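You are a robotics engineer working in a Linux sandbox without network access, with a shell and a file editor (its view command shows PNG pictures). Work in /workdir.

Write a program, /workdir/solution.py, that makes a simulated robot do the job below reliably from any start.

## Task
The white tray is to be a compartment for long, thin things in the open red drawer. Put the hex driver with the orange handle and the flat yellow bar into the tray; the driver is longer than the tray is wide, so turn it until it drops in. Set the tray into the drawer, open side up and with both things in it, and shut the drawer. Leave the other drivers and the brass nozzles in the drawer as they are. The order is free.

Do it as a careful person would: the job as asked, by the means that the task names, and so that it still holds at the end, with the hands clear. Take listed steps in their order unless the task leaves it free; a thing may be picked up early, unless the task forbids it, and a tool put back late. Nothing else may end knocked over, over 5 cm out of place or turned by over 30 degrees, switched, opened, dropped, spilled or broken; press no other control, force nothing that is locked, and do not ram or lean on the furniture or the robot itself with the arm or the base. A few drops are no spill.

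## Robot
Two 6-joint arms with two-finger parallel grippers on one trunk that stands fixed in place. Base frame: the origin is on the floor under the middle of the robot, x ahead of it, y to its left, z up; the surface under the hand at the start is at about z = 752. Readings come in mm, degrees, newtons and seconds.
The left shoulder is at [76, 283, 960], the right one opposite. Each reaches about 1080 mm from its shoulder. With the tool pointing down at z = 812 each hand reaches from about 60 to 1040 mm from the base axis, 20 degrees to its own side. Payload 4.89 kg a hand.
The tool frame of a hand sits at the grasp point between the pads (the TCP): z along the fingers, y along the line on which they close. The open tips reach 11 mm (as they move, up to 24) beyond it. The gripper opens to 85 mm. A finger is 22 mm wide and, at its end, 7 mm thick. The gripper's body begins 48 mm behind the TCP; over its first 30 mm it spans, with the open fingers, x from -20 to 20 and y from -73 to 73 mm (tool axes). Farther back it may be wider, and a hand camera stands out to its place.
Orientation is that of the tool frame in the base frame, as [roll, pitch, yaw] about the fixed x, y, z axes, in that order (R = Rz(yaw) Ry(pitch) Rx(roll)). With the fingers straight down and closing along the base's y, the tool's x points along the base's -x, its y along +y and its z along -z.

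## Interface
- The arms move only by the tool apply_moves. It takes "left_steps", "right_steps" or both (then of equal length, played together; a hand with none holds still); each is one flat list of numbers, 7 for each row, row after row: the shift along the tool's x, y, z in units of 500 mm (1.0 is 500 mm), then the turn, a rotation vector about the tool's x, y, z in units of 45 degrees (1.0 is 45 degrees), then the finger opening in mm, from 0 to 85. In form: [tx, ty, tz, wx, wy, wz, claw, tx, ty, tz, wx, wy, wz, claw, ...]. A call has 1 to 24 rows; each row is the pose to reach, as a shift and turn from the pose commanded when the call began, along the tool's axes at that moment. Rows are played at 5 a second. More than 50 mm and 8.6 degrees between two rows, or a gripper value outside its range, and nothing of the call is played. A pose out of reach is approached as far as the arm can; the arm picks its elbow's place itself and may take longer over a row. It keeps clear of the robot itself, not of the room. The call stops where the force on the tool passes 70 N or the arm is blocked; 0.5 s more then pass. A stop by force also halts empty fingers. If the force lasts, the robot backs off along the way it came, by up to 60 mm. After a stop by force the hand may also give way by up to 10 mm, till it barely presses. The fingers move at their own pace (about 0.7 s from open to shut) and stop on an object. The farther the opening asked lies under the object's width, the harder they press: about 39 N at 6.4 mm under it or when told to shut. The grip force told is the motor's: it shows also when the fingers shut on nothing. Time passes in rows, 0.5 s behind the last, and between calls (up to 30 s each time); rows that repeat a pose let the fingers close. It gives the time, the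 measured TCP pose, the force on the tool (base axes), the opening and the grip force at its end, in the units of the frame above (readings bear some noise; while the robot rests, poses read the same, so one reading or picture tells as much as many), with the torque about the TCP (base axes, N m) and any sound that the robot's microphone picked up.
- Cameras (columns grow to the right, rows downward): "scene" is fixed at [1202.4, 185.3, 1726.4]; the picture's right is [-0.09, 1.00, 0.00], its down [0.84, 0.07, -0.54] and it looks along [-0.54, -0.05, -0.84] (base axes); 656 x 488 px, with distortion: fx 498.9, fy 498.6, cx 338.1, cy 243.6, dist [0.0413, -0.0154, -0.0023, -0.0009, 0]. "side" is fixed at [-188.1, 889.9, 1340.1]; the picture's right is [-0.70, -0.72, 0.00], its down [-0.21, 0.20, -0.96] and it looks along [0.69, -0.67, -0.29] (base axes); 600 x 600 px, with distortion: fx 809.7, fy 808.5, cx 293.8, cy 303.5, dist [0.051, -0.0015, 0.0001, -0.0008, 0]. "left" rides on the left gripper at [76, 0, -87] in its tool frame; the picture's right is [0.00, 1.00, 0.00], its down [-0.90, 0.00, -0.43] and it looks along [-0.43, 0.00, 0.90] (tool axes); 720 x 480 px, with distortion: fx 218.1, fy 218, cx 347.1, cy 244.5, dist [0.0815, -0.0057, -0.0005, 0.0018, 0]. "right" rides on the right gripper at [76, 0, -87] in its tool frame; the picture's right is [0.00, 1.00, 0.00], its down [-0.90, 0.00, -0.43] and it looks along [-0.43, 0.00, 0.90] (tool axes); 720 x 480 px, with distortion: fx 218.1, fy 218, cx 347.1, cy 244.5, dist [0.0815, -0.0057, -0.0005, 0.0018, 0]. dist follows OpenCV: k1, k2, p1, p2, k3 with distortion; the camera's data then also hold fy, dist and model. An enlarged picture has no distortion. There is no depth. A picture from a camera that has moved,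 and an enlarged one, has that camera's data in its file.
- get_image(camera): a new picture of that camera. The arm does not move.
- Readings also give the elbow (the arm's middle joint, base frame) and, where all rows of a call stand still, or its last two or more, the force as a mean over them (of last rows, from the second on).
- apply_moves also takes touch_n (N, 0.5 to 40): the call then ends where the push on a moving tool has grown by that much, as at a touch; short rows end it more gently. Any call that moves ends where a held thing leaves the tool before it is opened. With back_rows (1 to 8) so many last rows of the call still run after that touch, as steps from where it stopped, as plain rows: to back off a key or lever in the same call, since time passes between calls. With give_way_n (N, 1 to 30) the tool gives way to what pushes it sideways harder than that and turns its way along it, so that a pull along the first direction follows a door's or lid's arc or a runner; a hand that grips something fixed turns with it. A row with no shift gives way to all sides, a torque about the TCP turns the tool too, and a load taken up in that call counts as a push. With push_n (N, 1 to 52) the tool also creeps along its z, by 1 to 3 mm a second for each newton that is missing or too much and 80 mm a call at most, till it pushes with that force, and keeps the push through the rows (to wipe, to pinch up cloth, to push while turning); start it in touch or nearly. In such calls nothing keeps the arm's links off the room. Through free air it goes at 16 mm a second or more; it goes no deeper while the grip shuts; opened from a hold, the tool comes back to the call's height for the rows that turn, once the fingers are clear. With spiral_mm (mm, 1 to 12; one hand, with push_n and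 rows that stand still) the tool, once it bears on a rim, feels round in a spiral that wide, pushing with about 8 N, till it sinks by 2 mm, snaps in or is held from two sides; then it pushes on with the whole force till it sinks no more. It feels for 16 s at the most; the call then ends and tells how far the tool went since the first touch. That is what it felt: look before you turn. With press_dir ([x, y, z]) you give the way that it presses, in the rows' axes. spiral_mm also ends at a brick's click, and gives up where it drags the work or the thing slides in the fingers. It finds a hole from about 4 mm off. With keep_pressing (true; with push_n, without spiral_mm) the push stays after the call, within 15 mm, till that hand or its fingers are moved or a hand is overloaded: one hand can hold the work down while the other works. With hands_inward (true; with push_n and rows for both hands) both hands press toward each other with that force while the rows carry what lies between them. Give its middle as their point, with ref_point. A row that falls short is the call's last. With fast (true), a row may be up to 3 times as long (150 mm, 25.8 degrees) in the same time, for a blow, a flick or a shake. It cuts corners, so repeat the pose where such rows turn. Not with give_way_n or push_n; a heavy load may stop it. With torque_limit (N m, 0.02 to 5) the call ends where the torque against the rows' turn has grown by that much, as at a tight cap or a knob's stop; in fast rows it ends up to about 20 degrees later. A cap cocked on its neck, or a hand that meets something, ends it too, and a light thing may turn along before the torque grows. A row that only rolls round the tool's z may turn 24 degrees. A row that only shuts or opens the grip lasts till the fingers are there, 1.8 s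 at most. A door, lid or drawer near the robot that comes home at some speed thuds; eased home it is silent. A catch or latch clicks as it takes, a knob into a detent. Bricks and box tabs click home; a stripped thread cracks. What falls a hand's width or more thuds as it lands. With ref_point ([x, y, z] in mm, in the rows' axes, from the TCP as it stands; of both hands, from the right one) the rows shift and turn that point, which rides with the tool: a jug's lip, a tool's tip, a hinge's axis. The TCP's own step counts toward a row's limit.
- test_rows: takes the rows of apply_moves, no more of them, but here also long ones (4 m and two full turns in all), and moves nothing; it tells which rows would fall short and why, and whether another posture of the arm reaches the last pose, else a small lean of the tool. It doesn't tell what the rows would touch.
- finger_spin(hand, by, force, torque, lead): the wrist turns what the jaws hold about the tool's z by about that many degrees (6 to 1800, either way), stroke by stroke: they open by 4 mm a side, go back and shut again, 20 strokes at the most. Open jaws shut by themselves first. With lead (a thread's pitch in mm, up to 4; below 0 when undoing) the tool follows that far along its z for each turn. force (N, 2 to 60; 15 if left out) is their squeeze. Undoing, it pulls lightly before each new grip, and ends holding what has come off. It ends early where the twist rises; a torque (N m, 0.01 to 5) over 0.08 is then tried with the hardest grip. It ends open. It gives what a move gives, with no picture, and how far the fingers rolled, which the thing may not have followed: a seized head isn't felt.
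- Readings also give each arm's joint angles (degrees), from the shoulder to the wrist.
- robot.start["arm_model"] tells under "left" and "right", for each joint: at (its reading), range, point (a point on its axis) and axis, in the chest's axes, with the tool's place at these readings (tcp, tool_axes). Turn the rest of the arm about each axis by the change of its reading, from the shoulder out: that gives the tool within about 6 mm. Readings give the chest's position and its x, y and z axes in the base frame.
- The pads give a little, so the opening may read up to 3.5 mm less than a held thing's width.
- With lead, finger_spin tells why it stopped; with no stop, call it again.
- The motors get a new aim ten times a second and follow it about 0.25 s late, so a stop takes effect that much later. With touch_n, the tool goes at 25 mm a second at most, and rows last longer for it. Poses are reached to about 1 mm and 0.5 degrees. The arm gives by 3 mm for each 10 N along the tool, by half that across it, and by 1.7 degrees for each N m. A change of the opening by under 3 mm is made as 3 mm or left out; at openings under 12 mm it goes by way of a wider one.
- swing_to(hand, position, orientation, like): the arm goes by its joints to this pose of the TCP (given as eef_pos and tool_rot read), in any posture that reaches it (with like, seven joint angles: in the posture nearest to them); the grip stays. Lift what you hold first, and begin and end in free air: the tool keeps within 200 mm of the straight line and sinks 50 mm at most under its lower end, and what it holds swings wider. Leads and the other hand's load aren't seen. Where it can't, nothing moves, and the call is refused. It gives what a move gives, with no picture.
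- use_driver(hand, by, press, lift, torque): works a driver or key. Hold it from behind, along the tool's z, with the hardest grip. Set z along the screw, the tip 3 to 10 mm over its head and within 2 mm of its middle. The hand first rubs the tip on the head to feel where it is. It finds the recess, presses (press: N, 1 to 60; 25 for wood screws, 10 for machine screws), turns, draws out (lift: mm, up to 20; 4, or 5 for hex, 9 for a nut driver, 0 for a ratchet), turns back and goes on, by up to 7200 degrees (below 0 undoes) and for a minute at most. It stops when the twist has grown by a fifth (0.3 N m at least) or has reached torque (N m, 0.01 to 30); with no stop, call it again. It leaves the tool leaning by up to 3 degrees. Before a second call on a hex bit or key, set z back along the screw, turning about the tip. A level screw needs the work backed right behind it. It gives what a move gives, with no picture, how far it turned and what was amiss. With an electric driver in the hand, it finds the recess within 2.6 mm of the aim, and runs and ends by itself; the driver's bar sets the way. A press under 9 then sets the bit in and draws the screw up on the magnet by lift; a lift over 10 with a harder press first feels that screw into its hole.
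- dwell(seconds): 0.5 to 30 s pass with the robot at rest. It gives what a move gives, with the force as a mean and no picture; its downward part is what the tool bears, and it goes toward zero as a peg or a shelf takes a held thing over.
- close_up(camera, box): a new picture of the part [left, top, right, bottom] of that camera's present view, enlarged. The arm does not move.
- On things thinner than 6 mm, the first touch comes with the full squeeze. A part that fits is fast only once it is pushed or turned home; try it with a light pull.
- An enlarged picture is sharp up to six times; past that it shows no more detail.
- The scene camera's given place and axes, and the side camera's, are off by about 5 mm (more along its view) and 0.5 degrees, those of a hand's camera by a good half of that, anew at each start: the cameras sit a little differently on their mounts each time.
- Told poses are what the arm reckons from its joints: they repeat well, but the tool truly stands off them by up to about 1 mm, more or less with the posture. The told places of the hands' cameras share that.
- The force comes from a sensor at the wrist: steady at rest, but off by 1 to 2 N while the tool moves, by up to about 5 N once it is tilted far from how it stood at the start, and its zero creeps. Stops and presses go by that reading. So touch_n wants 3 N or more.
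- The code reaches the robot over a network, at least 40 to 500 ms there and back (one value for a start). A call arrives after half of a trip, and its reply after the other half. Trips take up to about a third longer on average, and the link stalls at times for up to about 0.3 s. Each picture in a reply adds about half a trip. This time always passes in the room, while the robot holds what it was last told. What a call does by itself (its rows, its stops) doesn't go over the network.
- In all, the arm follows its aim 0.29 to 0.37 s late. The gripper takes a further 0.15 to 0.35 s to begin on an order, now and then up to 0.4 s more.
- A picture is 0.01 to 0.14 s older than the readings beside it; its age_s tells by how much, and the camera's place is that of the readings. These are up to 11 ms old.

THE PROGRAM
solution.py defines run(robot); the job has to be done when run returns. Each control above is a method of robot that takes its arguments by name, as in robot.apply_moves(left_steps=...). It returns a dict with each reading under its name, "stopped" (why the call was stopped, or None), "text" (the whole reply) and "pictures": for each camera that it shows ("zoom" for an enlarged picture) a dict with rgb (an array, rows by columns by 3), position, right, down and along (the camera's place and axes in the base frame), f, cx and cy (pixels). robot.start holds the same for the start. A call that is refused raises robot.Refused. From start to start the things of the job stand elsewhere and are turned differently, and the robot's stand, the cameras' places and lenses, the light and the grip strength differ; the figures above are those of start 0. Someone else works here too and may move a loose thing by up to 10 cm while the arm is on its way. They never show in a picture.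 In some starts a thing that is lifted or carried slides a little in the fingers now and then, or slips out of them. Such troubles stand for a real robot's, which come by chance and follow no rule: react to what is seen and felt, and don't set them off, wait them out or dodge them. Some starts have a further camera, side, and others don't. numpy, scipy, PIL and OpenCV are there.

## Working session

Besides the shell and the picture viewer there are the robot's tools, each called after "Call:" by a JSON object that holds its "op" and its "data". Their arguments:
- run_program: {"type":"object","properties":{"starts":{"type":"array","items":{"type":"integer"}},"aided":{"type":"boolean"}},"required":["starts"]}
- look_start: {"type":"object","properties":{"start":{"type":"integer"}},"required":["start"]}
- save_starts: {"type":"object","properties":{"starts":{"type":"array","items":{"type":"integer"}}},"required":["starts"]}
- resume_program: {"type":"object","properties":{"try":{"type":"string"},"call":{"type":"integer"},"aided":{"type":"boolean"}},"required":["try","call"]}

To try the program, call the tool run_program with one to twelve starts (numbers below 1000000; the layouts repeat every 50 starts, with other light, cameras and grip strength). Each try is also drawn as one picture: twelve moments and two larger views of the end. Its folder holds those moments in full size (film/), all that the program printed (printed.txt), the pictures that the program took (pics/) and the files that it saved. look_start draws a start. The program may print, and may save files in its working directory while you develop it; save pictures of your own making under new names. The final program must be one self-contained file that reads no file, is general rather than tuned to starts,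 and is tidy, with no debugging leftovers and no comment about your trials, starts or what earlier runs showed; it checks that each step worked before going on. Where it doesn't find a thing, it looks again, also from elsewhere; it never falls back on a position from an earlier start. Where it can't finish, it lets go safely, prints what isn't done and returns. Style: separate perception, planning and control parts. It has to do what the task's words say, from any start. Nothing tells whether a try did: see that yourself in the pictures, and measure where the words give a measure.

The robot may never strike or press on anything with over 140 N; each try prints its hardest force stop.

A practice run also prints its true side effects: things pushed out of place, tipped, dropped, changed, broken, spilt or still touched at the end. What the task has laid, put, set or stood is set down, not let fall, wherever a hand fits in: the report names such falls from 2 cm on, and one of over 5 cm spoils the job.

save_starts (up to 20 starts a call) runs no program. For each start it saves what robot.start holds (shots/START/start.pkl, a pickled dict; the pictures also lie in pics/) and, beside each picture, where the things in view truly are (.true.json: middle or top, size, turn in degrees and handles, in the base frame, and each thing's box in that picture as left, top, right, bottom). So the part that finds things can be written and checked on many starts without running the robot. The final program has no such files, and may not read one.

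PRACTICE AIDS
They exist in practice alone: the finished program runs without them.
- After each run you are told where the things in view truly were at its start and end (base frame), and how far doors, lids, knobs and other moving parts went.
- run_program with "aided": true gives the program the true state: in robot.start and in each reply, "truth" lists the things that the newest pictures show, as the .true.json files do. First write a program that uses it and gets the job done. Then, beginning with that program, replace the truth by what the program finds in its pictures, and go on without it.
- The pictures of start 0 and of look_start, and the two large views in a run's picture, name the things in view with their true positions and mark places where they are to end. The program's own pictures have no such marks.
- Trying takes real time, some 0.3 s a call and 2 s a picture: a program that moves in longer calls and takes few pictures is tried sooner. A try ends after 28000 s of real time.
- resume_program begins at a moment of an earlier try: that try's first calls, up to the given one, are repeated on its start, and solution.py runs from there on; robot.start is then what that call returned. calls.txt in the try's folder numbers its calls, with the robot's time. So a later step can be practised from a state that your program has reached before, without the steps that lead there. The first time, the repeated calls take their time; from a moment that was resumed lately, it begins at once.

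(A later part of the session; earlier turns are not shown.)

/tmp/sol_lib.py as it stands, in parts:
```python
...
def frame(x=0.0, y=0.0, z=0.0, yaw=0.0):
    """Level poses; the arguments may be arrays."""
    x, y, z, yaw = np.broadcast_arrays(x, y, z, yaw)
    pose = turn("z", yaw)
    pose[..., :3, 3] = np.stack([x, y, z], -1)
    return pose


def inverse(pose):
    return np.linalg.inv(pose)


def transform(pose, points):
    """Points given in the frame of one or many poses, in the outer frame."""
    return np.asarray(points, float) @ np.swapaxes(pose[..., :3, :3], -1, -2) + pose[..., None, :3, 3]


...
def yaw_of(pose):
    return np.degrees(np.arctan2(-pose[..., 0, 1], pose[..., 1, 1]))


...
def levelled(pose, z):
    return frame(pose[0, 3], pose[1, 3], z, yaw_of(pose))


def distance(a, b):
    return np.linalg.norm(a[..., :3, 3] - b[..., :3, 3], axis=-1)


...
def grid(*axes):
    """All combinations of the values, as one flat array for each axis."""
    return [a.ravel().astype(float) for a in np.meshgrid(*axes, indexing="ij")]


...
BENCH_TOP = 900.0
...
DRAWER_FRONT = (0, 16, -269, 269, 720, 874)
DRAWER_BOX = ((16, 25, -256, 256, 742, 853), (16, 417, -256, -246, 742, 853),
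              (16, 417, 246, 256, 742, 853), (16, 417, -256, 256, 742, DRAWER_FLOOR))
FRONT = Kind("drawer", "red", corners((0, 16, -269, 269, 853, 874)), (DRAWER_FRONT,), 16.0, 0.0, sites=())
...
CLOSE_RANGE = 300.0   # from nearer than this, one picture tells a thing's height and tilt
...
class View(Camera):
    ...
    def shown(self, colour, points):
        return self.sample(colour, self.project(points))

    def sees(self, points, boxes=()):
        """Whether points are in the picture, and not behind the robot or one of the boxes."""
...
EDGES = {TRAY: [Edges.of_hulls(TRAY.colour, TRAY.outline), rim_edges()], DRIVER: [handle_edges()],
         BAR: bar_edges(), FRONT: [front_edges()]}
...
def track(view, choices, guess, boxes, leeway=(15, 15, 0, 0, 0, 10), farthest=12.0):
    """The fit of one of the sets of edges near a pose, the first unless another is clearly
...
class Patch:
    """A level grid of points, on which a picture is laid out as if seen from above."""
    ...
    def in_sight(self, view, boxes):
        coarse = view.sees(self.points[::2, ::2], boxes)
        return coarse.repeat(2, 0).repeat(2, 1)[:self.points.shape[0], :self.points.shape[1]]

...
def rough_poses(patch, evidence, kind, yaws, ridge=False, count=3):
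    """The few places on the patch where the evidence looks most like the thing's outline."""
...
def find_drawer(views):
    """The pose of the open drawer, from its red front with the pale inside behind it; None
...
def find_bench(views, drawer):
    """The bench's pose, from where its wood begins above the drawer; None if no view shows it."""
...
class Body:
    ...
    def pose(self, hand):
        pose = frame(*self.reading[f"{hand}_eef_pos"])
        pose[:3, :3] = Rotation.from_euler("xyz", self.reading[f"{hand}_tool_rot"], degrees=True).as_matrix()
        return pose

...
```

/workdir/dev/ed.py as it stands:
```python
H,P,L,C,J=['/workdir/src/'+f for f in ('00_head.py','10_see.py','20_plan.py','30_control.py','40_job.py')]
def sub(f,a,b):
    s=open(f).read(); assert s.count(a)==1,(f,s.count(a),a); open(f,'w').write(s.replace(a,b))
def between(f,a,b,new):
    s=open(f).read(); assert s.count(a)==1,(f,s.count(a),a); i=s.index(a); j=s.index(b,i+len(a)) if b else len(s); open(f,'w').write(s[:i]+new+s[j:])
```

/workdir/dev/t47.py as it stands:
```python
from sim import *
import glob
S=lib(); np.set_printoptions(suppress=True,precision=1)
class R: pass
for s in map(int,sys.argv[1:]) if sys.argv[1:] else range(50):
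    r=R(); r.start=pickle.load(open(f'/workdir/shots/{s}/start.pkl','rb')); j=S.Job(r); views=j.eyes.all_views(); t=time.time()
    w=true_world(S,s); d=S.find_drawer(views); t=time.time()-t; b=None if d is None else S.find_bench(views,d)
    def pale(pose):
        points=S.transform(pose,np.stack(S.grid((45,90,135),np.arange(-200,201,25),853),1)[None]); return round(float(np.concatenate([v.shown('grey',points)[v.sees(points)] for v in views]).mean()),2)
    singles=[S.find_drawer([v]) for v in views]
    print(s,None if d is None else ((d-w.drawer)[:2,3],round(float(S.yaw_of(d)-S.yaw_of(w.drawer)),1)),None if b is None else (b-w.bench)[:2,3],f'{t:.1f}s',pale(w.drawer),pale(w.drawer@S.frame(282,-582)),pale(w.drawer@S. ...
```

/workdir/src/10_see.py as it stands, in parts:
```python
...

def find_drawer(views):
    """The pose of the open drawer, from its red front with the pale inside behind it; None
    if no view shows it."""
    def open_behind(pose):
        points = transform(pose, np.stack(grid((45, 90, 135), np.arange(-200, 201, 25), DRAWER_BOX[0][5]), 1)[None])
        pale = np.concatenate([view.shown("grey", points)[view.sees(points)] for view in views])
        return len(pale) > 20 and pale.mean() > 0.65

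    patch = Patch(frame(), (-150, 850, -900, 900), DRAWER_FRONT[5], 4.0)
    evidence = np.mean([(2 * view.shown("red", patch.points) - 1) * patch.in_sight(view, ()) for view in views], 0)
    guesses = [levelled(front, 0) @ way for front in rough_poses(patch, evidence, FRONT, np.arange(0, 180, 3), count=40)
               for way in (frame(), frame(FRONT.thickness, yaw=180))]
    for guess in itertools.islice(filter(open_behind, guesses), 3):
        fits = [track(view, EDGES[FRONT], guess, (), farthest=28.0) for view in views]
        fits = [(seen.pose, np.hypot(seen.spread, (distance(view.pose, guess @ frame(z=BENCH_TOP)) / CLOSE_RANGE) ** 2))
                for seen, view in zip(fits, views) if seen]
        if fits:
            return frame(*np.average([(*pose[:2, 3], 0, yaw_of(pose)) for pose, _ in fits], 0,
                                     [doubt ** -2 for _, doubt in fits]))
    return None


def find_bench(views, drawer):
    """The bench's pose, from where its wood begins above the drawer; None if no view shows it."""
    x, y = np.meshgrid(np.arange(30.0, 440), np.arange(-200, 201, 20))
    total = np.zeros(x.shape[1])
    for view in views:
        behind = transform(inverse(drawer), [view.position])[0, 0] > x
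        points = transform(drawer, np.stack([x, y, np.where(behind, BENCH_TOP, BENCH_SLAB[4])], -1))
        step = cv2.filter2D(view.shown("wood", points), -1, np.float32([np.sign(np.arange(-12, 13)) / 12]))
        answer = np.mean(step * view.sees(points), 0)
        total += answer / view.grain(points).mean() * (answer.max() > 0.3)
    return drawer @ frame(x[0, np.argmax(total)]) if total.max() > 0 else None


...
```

View /tmp/a.png

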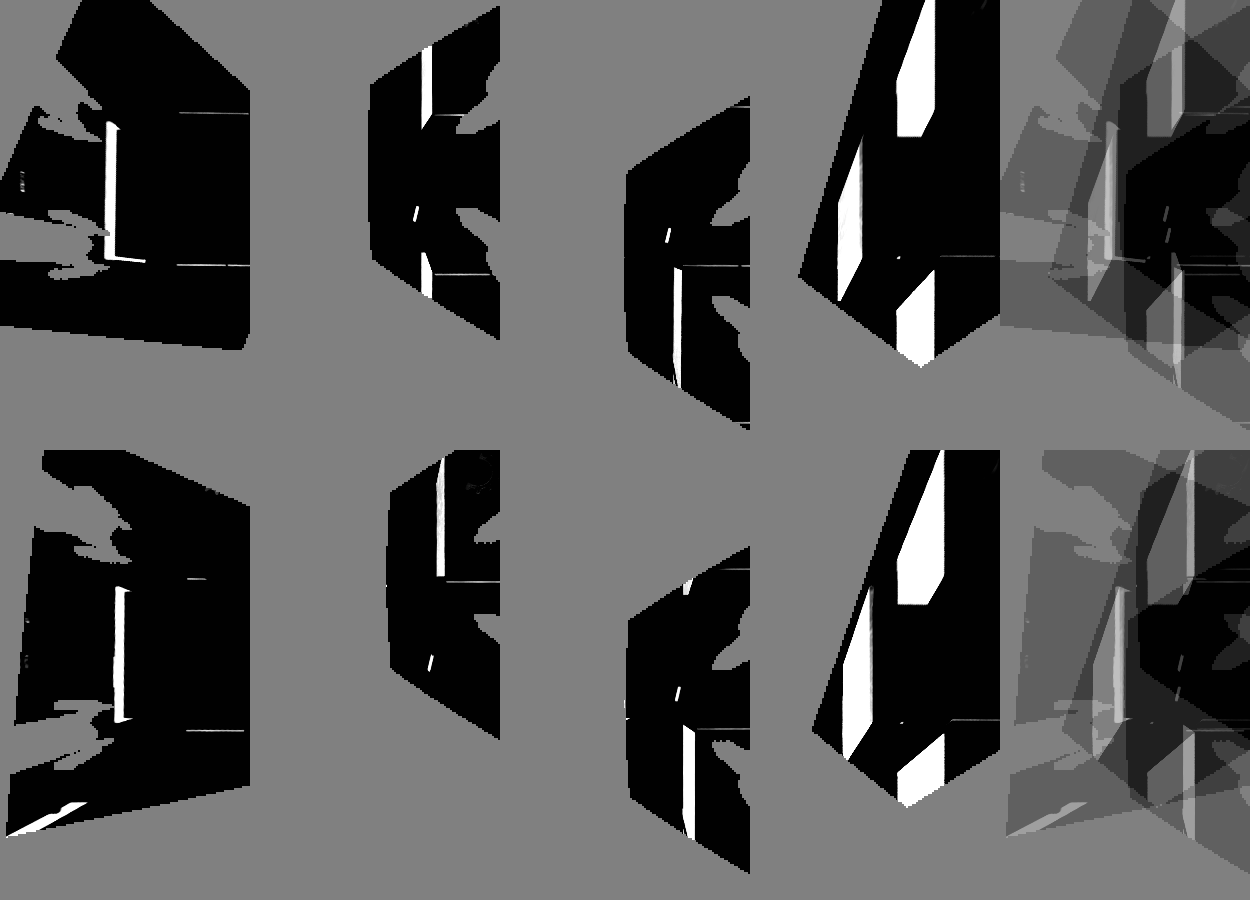

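```bash
cd /workdir/dev; export PYTHONPATH=.:$PYTHONPATH; python - <<'E'
from ed import *
between(P,"def find_drawer(views):","        fits = [track(view, EDGES[FRONT]",'''def find_drawer(views):
    """The pose of the open drawer before the robot, from its red front with the pale inside
    behind it; None if no view shows it."""
    def near_and_open(pose):
        points = transform(pose, np.stack(grid((45, 90, 135), np.arange(-200, 201, 25), DRAWER_BOX[0][5]), 1)[None])
        pale = np.concatenate([view.shown("grey", points)[view.sees(points)] for view in views])
        return np.hypot(*pose[:2, 3]) < 620 and len(pale) > 20 and pale.mean() > 0.6

    patch = Patch(frame(), (-200, 760, -800, 800), DRAWER_FRONT[5], 4.0)
    seen = np.array([patch.in_sight(view, ()) for view in views])
    red = np.array([2 * view.shown("red", patch.points) - 1 for view in views])
    fronts = rough_poses(patch, np.sum(red * seen, 0) / seen.sum(0).clip(1), FRONT, np.arange(0, 180, 3), count=40)
    guesses = [levelled(front, 0) @ way for front in fronts for way in (frame(), frame(FRONT.thickness, yaw=180))]
    for guess in itertools.islice(filter(near_and_open, guesses), 3):
''')
between(P,"        fits = [(seen.pose, np.hypot(seen.spread,","def find_bench(",'''        fits = [(fit.pose, np.hypot(fit.spread, (distance(view.pose, guess @ frame(z=BENCH_TOP)) / CLOSE_RANGE) ** 2))
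                for fit, view in zip(fits, views) if fit]
        if fits:
            changes = [(*pose[:2, 3], 0, yaw_of(pose)) for pose in inverse(guess) @ [pose for pose, _ in fits]]
            return guess @ frame(*np.average(changes, 0, [doubt ** -2 for _, doubt in fits]))
    return None


''')
sub('t47.py',"pale(w.drawer),pale(w.drawer@S.frame(282,-582)),pale(w.drawer@S.frame(282,582)),pale(w.drawer@S.frame(16,yaw=180)),","(lambda x:None if x is None else int(S.distance(x,w.drawer)))(S.find_drawer(views[:3])),")
E
python t47.py 2>&1 | grep -v -i warn | tr -d '()' | sed 's/array//' | paste - - | cut -c1-200
```

```text
0 [-0.1,  2.5], -0.0 [-0.1  2.3] 0.4s 2 [6, 4, 2, 7]	1 [-1.3, -0.8], 0.2 [0.7 0.4] 0.4s 1 [8, 2, 1, 7]
2 [-0.8, -0.7], 0.1 [ 2.2 -0.2] 0.4s 1 [7, 2, 2, '-']	3 [ 0.2, -0.3], -0.2 [ 2.2 -1.2] 0.4s 0 [8, '-', 0, 8]
4 [-1.2, -1.7], -0.1 [-2.2 -2.1] 0.4s 2 [16, 2, '-', 5]	5 [-2.8, -3.2], -0.0 [-0.8 -3.2] 0.4s 4 [9, 4, 3, 3]
6 [-1.7, -2.1], 0.2 [-1.7 -1. ] 0.4s 2 [10, 4, 1, 7]	7 [ 0.7, -2. ], -0.4 [11.7 -4.1] 0.4s 2 [20, 3, '-', 9]
8 [-11.3,   2.3], 0.2 [-2.3  3.3] 0.4s 3 [21, '-', '-', 5]	9 [ 1. , -0.8], -0.2 [ 0.  -1.8] 0.4s 1 ['-', 2, '-', 11]
10 [0.5, 1.6], -0.0 [-1.5  1.4] 0.4s 1 [7, 3, 0, 8]	11 [-1.5,  1. ], 0.1 [-2.5  1.4] 0.5s None ['-', '-', 1, '-']
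12 [ 1.5, -7.8], -0.1 [ 3.5 -8.2] 0.4s 2 [15, 5, 14, 14]	13 [-3.6, -4.3], 0.2 [-4.6 -3. ] 0.4s 5 [3, 5, '-', 5]
14 [-2.3, -2.9], -0.3 [ 6.7 -4.5] 0.4s 3 [10, 3, 6, 7]	15 [-1.5, -1.5], 0.0 [-1.5 -1.4] 0.4s 10 [10, '-', '-', 5]
16 [-0.4, -2.4], -0.3 [ 0.6 -3.7] 0.4s 2 [34, 5, 1, 17]	17 [-1.5, -1.3], -0.0 [-0.5 -1.4] 0.4s 2 [11, 3, 1, 2]
18 [-0.6, -1.3], -0.0 [-1.6 -1.4] 0.4s 1 [10, '-', 1, 3]	19 [-2.2, -1.1], -0.0 [-1.2 -1.2] 0.4s 2 [20, 3, 3, 4]
20 [ -2.8, -14.9], 0.4 [  1.2 -12.9] 0.4s 15 [15, '-', '-', '-']	21 [-0.7,  5.6], -0.1 [-2.7  5.3] 0.4s 5 [4, 9, 1, 5]
22 [-2.2, -1.2], 0.3 [-1.2  0.5] 0.4s 3 [30, 3, '-', 7]	23 [-0.3,  4.9], 0.1 [0.7 5.2] 0.4s 5 [10, '-', 5, 4]
24 [-1.6, -1.7], -0.4 [ 3.4 -4. ] 0.4s 5 [5, '-', '-', 3]	25 [-2.1, -3.7], -0.2 [ 3.9 -4.7] 0.4s 4 [8, 2, 7, 10]
26 [-0.9,  1.3], 0.1 [-0.9  1.8] 0.4s 32 [32, '-', 0, 14]	27 [ 1.6, -0. ], -0.0 [11.6 -0.3] 0.4s 1 [16, 1, 1, 7]
28 [-0.6,  0.2], 0.1 [-0.6  0.7] 0.4s 0 [20, 2, 2, 2]	29 [-3.,  0.], 0.2 [-2.   1.3] 0.4s 3 [6, 6, 2, 6]
30 [-0.4, -1.4], -0.1 [ 2.6 -1.9] 0.4s 1 ['-', 4, 3, 2]	31 [-0.1,  0.4], -0.0 [1.9 0.3] 0.4s 0 [11, 0, '-', 10]
32 [-5.1, -7.5], -0.1 [-1.1 -8.1] 0.4s 19 [20, '-', '-', 9]	33 [-2. , -3.5], 0.1 [-0.  -3.3] 0.4s 4 [7, 5, 1, 6]
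34 [-1.1, -1. ], 0.1 [-1.1 -0.4] 0.4s 1 [13, 3, 2, 10]	35 [-1.6, -8.4], 0.5 [ 0.4 -6. ] 0.4s 14 [15, '-', '-', 5]
36 [-1.8,  1.6], 0.1 [1.2 2. ] 0.4s 3 [17, '-', 3, 6]	37 [-0.9, -0.5], -0.0 [-0.9 -0.7] 0.4s 0 [22, '-', 3, '-']
38 [-1.5, -1.4], -0.0 [ 0.5 -1.6] 0.4s 2 [9, 2, 2, 5]	39 [-2.3, -0.2], 0.0 [-2.3 -0.1] 0.4s 2 [8, 3, 1, 14]
40 [-5. ,  1.2], -0.1 [-2.   0.6] 0.4s 5 [16, '-', 5, 20]	41 [-0.9, -3.8], 0.1 [ 1.1 -3.3] 0.4s 4 [21, 4, '-', 8]
42 [-1.3, -3.5], -0.0 [ 0.7 -3.7] 0.4s 3 [6, 7, 1, 3]	43 [ 5.9, -4.9], -0.4 [ 7.4 -6.4] 0.4s 7 [10, 8, '-', '-']
44 [-1.5, -1.4], 0.1 [-0.5 -0.9] 0.4s 1 ['-', 5, 2, 7]	45 [-0.1, -2.5], -0.0 [ 2.9 -2.6] 0.4s 2 [2, 3, 1, 14]
46 [ 0.6, -0.3], 0.0 [-0.4 -0.1] 0.4s 0 ['-', 3, 2, 26]	47 [-1.7, -4.2], -0.2 [-0.7 -5.4] 0.4s 4 [20, 4, '-', 16]
48 [-1.9, -4.4], 0.2 [-0.9 -3.6] 0.7s 4 [21, 4, '-', 5]	49 [ 0. , -2.4], 0.0 [ 0.  -2.1] 0.4s 2 [8, 3, 1, 6]
```

```bash
cd /workdir; ls; wc -l src/*; cat b.sh; cat src/00_head.py
```

```text
b.sh
dev
pics
runs
shots
solution.py
src
start0
summ.py
v
   354 src/00_head.py
   528 src/10_see.py
   618 src/20_plan.py
    64 src/30_control.py
   435 src/40_job.py
  1999 total
#!/bin/bash
cd /workdir; cat src/[0-9]*.py "$@" > solution.py; python3 -c "import ast;ast.parse(open('solution.py').read())"; python3 -m pyflakes solution.py 2>/dev/null; wc -l solution.py
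"""Put the orange hex driver and the yellow bar into the white tray, set the tray
into the open red drawer, and shut the drawer.

The parts are, in this order: shapes, perception, planning, control, and the job,
which ties them together.  Lengths are in mm, angles in degrees, forces in N.
A pose is a 4 x 4 matrix, in the base frame unless its name says otherwise.
"""
import heapq
import itertools
from dataclasses import dataclass, field, replace

import cv2
import numpy as np
from scipy.spatial import ConvexHull
from scipy.spatial.transform import Rotation

HANDS = ("left", "right")


class Setback(Exception):
    """A step did not work out; the job looks again and goes on from what it sees."""


class Stuck(Exception):
    """The job cannot be brought any further."""


# ======================================================================================
# Shapes
# ======================================================================================

def turn(axis, degrees):
    """Poses that only turn about the x, y or z axis; the angle may be an array."""
    angle = np.radians(np.asarray(degrees, float))
    i, j = {"x": (1, 2), "y": (2, 0), "z": (0, 1)}[axis]
    pose = np.tile(np.eye(4), angle.shape + (1, 1))
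    pose[..., i, i] = pose[..., j, j] = np.cos(angle)
    pose[..., j, i] = np.sin(angle)
    pose[..., i, j] = -np.sin(angle)
    return pose


def frame(x=0.0, y=0.0, z=0.0, yaw=0.0):
    """Level poses; the arguments may be arrays."""
    x, y, z, yaw = np.broadcast_arrays(x, y, z, yaw)
    pose = turn("z", yaw)
    pose[..., :3, 3] = np.stack([x, y, z], -1)
    return pose


def inverse(pose):
    return np.linalg.inv(pose)


def transform(pose, points):
    """Points given in the frame of one or many poses, in the outer frame."""
    return np.asarray(points, float) @ np.swapaxes(pose[..., :3, :3], -1, -2) + pose[..., None, :3, 3]


def wrap(degrees, period=360.0):
    return (degrees + period / 2) % period - period / 2


def yaw_of(pose):
    return np.degrees(np.arctan2(-pose[..., 0, 1], pose[..., 1, 1]))


def tilt_of(pose):
    return np.degrees(np.arccos(np.clip(pose[..., 2, 2], -1, 1)))


def levelled(pose, z):
    return frame(pose[0, 3], pose[1, 3], z, yaw_of(pose))


def distance(a, b):
    return np.linalg.norm(a[..., :3, 3] - b[..., :3, 3], axis=-1)


def angle_between(a, b):
    trace = np.sum(a[..., :3, :3] * b[..., :3, :3], axis=(-1, -2))
    return np.degrees(np.arccos(np.clip((trace - 1) / 2, -1, 1)))


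def grid(*axes):
    """All combinations of the values, as one flat array for each axis."""
    return [a.ravel().astype(float) for a in np.meshgrid(*axes, indexing="ij")]


def corners(box):
    """A box is (x from, x to, y from, y to, z from, z to)."""
    return np.array(list(itertools.product(box[0:2], box[2:4], box[4:6])), float)


def grown(box, margin):
    return np.add(box, [-margin, margin] * (len(box) // 2))


def inside(points, box):
    """Whether points lie in a box, or over it if it has no heights."""
    points = points[..., :len(box) // 2]
    return np.all((points > box[::2]) & (points < box[1::2]), -1)


@dataclass(frozen=True, eq=False)
class Kind:
    """A thing of the job, in its own frame: x along it, the origin under its middle."""
    name: str
    colour: str
    outline: np.ndarray   # corners of the convex part that has this colour
    parts: tuple          # boxes that make it up
    thickness: float      # between the pads
    balance: float        # x of its centre of mass
    sites: tuple          # where to take it: x, y, the floor under the tips, direction

    @property
    def extent(self):
        points = np.concatenate([corners(part) for part in self.parts])
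        return np.stack([points.min(0), points.max(0)], 1).ravel()

    @property
    def underside(self):
        return np.concatenate([np.stack(grid(np.arange(box[0], box[1] + 1, 2), np.linspace(*box[2:4], 7), box[4]), 1)
                               for box in self.parts])


TRAY_FLOOR = 3.0
TRAY_INSIDE = (82.0, 57.0)
TRAY = Kind(
    "tray", "grey", corners((-85, 85, -60, 60, 0, 22)),
    parts=((-85, 85, -60, 60, 0, TRAY_FLOOR), (-85, 85, -60, -57, 0, 22), (-85, 85, 57, 60, 0, 22),
           (-85, -82, -60, 60, 0, 22), (82, 85, -60, 60, 0, 22)),
    thickness=3.0, balance=0.0,
    sites=tuple([(x, y, TRAY_FLOOR, 0) for x in (0, -15, 15, -35, 35, -58, 58) for y in (-58.5, 58.5)]
                + [(x, y, TRAY_FLOOR, 90) for y in (0, -33, 33) for x in (-83.5, 83.5)]))
DRIVER = Kind(
    "driver", "orange",
    np.array([(x, side * y, z) for x in (-71, 10) for side in (-1, 1) for y, z in ((5, 1.3), (10, 10), (5, 18.7))]),
    parts=((-77, 11, -10, 10, 0, 20), (11, 77, -2, 2, 8, 12)),
    thickness=19.0, balance=-24.0,
    sites=tuple((x, 0, 0, 0) for x in (-24, -36, -12, -56, -2)))
OTHER_WAY = frame(2 * DRIVER.outline[:, 0].mean(), yaw=180)   # the driver end for end, its handle in place
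BAR = Kind(
    "bar", "yellow", corners((-55, 55, -8, 8, 0, 10)),
    parts=((-55, 55, -8, 8, 0, 10),),
    thickness=16.0, balance=0.0,
    sites=tuple((x, 0, 0, 0) for x in (0, -14, 14, -30, 30, -43, 43)))
TOOLS = (DRIVER, BAR)

# The bench's frame: on the floor under its front edge, abreast of the drawer's middle,
# with x into the bench.  The printer is part of the bench.
BENCH_TOP = 900.0
BENCH_SLAB = (0, 900, -1000, 1500, 876, BENCH_TOP)
BENCH_BODY = ((2, 900, -1000, -262, 0, 876), (2, 900, 262, 1500, 0, 876))
WORK_AREA = (0, 660, -560, 660)
CLUTTER_HEIGHT = 30.0
PRINTER = (
    (352, 450, -169, -105, 900, 1380),   # near tower
    (272, 304, -169, -105, 900, 925),    # its front foot, in steps
    (304, 329, -169, -105, 900, 965),
    (329, 352, -169, -105, 900, 1060),
    (450, 472, -169, -105, 900, 1025),   # its rear foot
    (472, 492, -169, -105, 900, 985),
    (492, 506, -169, -105, 900, 948),
    (506, 518, -169, -105, 900, 922),
    (342, 445, -700, -129, 1195, 1300),  # gantry
    (352, 445, -700, -169, 900, 1380),   # frame
    (222, 304, -462, -322, 965, 1026),   # bin under the bed
    (222, 354, -334, -309, 935, 1005),   # cable chain
    (245, 354, -334, -309, 912, 935),
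    (294, 555, -507, -279, 1005, 1062),  # bed
    (309, 525, -462, -317, 900, 1005),
    (334, 425, -272, -203, 900, 975),    # dial
    (262, 525, -707, -557, 900, 1030))   # control panel

# The drawer's frame: on the floor under the middle of its front's outer face, x into it.
DRAWER_FLOOR = 752.0
DRAWER_SHUT = 2.0   # x of this frame in the bench's, with the drawer home
DRAWER_INSIDE = (25, 407, -246, 246)
DRAWER_FRONT = (0, 16, -269, 269, 720, 874)
DRAWER_BOX = ((16, 25, -256, 256, 742, 853), (16, 417, -256, -246, 742, 853),
              (16, 417, 246, 256, 742, 853), (16, 417, -256, 256, 742, DRAWER_FLOOR))
FRONT = Kind("drawer", "red", corners((0, 16, -269, 269, 853, 874)), (DRAWER_FRONT,), 16.0, 0.0, sites=())

# The robot.
TRUNK = ((-160, 160, -545, 545, 0, 800), (-35, 35, -35, 35, 800, 1900))
TOOL_DOWN = np.diag([-1.0, 1.0, -1.0, 1.0])
FINGER_HALF_WIDTH = 11.0
FINGER_TIP = 7.0   # thickness
WIDE_OPEN = 85.0


def tip_reach(opening):
    """How far the finger tips stand beyond the TCP; they move on an arc."""
    return np.sqrt(57.0 ** 2 - ((np.asarray(opening, float) - 11) / 2) ** 2) - 32.7


class Arm:
    """Closed-form kinematics of an arm with its elbow up, from the robot's own model."""
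    ROLL_LIMIT = 169.0
    SWING_LIMIT = 72.0   # across the front, toward the other arm

    def __init__(self, start, hand):
        model = start["arm_model"][hand]
        point = np.array(model["point"]) + start["chest position"]
        self.side = 1.0 if hand == "left" else -1.0
        self.base = np.array([*point[0, :2], point[1, 2]])
        across = np.array(model["axis"][1])
        self.offsets = (point - self.base) @ across
        flat = point - np.outer(self.offsets, across)
        self.upper, self.fore = np.linalg.norm(flat[3] - flat[1]), np.linalg.norm(flat[4] - flat[3])
        self.wrist = abs((point[6] - point[5]) @ model["axis"][5])
        axis = np.array(model["tool_axes"][2])
        tcp = np.array(model["tcp"]) + start["chest position"]
        self.tool = (tcp - point[5]) @ axis

    def solve(self, poses):
        """For tool poses: how much is to spare before a joint's end or the stretched arm
        (in degrees; below 0 is out of reach), the wrist's roll, and points along the arm."""
        x, z = poses[:, :3, 0], poses[:, :3, 2]
        hub = poses[:, :3, 3] - self.tool * z
        d = hub - self.base
        out = np.sqrt(np.maximum(d[:, 0] ** 2 + d[:, 1] ** 2 - self.offsets[6] ** 2, 1.0))
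        heading = np.arctan2(d[:, 1], d[:, 0]) - np.arctan2(self.offsets[6], out)
        u = np.stack([np.cos(heading), np.sin(heading), 0 * heading], 1)
        v = np.stack([-u[:, 1], u[:, 0], u[:, 2]], 1)
        link = np.cross(z, v)
        link /= np.maximum(np.linalg.norm(link, axis=1, keepdims=True), 1e-6)
        ahead, up = out - self.wrist * np.sum(link * u, 1), d[:, 2] - self.wrist * link[:, 2]
        bend = (ahead ** 2 + up ** 2 - self.upper ** 2 - self.fore ** 2) / (2 * self.upper * self.fore)
        elbow = np.arccos(np.clip(bend, -1, 1))
        shoulder = np.arctan2(ahead, up) - np.arctan2(self.fore * np.sin(elbow), self.upper + self.fore * np.cos(elbow))
        pitch = np.degrees(shoulder + elbow + np.arctan2(link[:, 2], np.sum(link * u, 1)))
        roll = np.degrees(np.arctan2(np.sum(x * np.cross(z, link), 1), -np.sum(x * link, 1)))
        sideways = np.degrees(np.arcsin(np.abs(np.sum(z * v, 1)).clip(0, 1)))
        spare = np.min([np.degrees(elbow) - 13, 155 - np.degrees(elbow), 100 - np.degrees(shoulder),
                        np.degrees(shoulder) + 60, 60 - sideways, pitch + 55, 260 - pitch,
                        (self.ROLL_LIMIT - np.abs(roll)) * 2, (ahead - 120) / 4,
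                        self.SWING_LIMIT + self.side * np.degrees(heading)], 0)
        joint = self.base + self.upper * (np.sin(shoulder)[:, None] * u + np.cos(shoulder)[:, None] * [0, 0, 1])
        inner = hub - self.wrist * link
        outer = inner + (self.offsets[4] - self.offsets[6]) * v
        joint_out = joint + self.offsets[3] * v
        points = [hub, hub - 25 * z, (hub + inner) / 2, inner, inner - 25 * link, (inner + outer) / 2, outer,
                  *(outer + (joint_out - outer) * share for share in (0.2, 0.4, 0.6, 0.8)),
                  joint_out, joint + self.offsets[1] * v]
        return spare, roll, np.stack(points, 1)

    RADII = np.array([54, 54, 54, 56, 56, 56, 60, 56, 56, 58, 62, 74, 74], float)


def hand_spheres(opening):
    """Spheres that cover the hand at each opening: centres in the tool's frame, and radii."""
    half, tip = opening / 2, tip_reach(opening)
    knuckle, elbow = (half + 18, tip - 44), (56 + opening * 0.17, -62 - opening * 0.28)
    side = [(x, half + 3.5, tip - 3.5, 3.5) for x in (-7.5, 0, 7.5)]
    side += [(x, half + 7, tip - up, 7.0) for x in (-5, 5) for up in (12, 21, 30)]
    side += [(x, half + 7, tip - 42, 8.0) for x in (-7, 7)]
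    for share, x in itertools.product((0.0, 0.33, 0.66, 1.0), (-10, 10)):
        y, z = (a + (b - a) * share for a, b in zip(knuckle, elbow))
        side.append((x * (0.6 + 0.4 * share), y, z, 10.0 + share))
    side += [(x, half * share + 12, (tip + 28) * share - 70, 11.0) for x in (-9, 9) for share in (0.35, 0.7)]
    side.append((0, 24, -78, 23.0))
    body = [(0, 0, -64, 23.0), (-42, 0, -100, 31.0), (81, 0, -97, 27.0), (55, 0, -112, 16.0)]
    body += [(0, 0, z, 45.0) for z in (-118, -145, -172, -200)]
    spheres = side + [(x, -y, z, r) for x, y, z, r in side] + body
    centres = np.stack([np.stack(np.broadcast_arrays(x, y, z, opening)[:3], -1) for x, y, z, _ in spheres], -2)
    return centres, np.array([sphere[3] for sphere in spheres])


@dataclass
class World:
    """What has been seen so far."""
    bench: np.ndarray = None
    drawer: np.ndarray = None
    things: dict = field(default_factory=dict)     # Kind -> pose
    clutter: list = field(default_factory=list)    # (pose, box) of other things on the bench
    contents: list = field(default_factory=list)   # (pose, box) of other things in the drawer
    misses: list = field(default_factory=list)     # tool poses from which taking a thing has failed

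    def with_things(self, changes):
        """A copy in which things stand elsewhere, or (None) are taken away."""
        things = {kind: pose for kind, pose in {**self.things, **changes}.items() if pose is not None}
        return replace(self, things=things)

    def shift(self, kind, pose):
        """Note where a thing is now.  What lay in the tray has gone along with it."""
        if kind is TRAY and TRAY in self.things:
            pose = min(pose, pose @ turn("z", 180), key=lambda way: angle_between(way, self.things[TRAY]))
            self.things.update({tool: pose @ local for tool, local in self.load().items()})
        self.things[kind] = pose

    def on_bench(self, kind):
        return self.things[kind][2, 3] > BENCH_TOP - 30

    def ground_under(self, pose):
        """The point under a pose, level with the bench or else with the drawer's floor.
        What lies in the tray may be some way out over the bench's edge."""
        over_bench = (inverse(self.bench) @ pose)[0, 3] > -TRAY_INSIDE[1] and pose[2, 3] > BENCH_TOP - 30
        return np.append(pose[:2, 3], BENCH_TOP if over_bench else DRAWER_FLOOR)

    def over_tray(self, pose):
        if TRAY not in self.things:
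            return False
        return bool(np.all(np.abs((inverse(self.things[TRAY]) @ pose)[:3, 3]) < (*TRAY_INSIDE, 60)))

    def wall_gaps(self, kind, pose):
        """How far the points of a tool keep from the tray's walls; below 0 they are not between them."""
        points = transform(inverse(self.things[TRAY]) @ pose, kind.underside)
        return np.min(TRAY_INSIDE - np.abs(points[:, :2]), 1)

    def meets_wall(self, kind, pose):
        """Whether a tool that lay flat at this pose would clearly cut through a wall of the tray."""
        if kind is TRAY or TRAY not in self.things or abs((pose - self.things[TRAY])[2, 3]) > 60:
            return False
        gaps = self.wall_gaps(kind, pose)
        return gaps.max() > 2 and gaps.min() < -2.5

    def resting(self, kind, pose):
        """The pose in which a tool lies at this spot, on whatever is under it or just beside that."""
        under, ground = kind.underside, self.ground_under(pose)[2]
        points, heights = transform(pose, under), np.full(len(under), ground)
        props = [(place, box) for other, place in self.things.items() if other is not kind for box in other.parts]
        for place, box in props + self.contents:
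            over = inside(transform(inverse(place), points), grown(box[:4], 1.5)) & (abs(place[2, 3] - ground) < 10)
            heights[over] = np.maximum(heights[over], place[2, 3] + box[5])
        pitches = turn("y", np.arange(-30, 31))
        lifts = (heights - transform(pitches, under - [kind.balance, 0, 0])[..., 2]).max(1)
        return levelled(pose @ frame(kind.balance), lifts.min()) @ pitches[np.argmin(lifts)] @ frame(-kind.balance)

    def within_tray(self, kind):
        """Whether the tool lies between the tray's walls, and on its floor."""
        if kind not in self.things or TRAY not in self.things:
            return False
        pose = inverse(self.things[TRAY]) @ self.things[kind]
        return bool(self.wall_gaps(kind, self.things[kind]).min() > -4 and tilt_of(pose) < 2.8
                    and abs(pose[2, 3] - TRAY_FLOOR) < 7)

    def loose_tools(self):
        return [kind for kind in TOOLS if not self.within_tray(kind)]

    def load(self):
        """The tools that ride in the tray, with their poses in its frame."""
        return {kind: inverse(self.things[TRAY]) @ self.things[kind] for kind in TOOLS if self.within_tray(kind)}

    def tray_stowed(self):
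        """Whether the tray stands level on the drawer's floor."""
        pose = self.things[TRAY]
        return bool(abs(pose[2, 3] - DRAWER_FLOOR) < 6 and tilt_of(pose) < 3)

    def drawer_gap(self):
        return DRAWER_SHUT - (inverse(self.bench) @ self.drawer)[0, 3]
```

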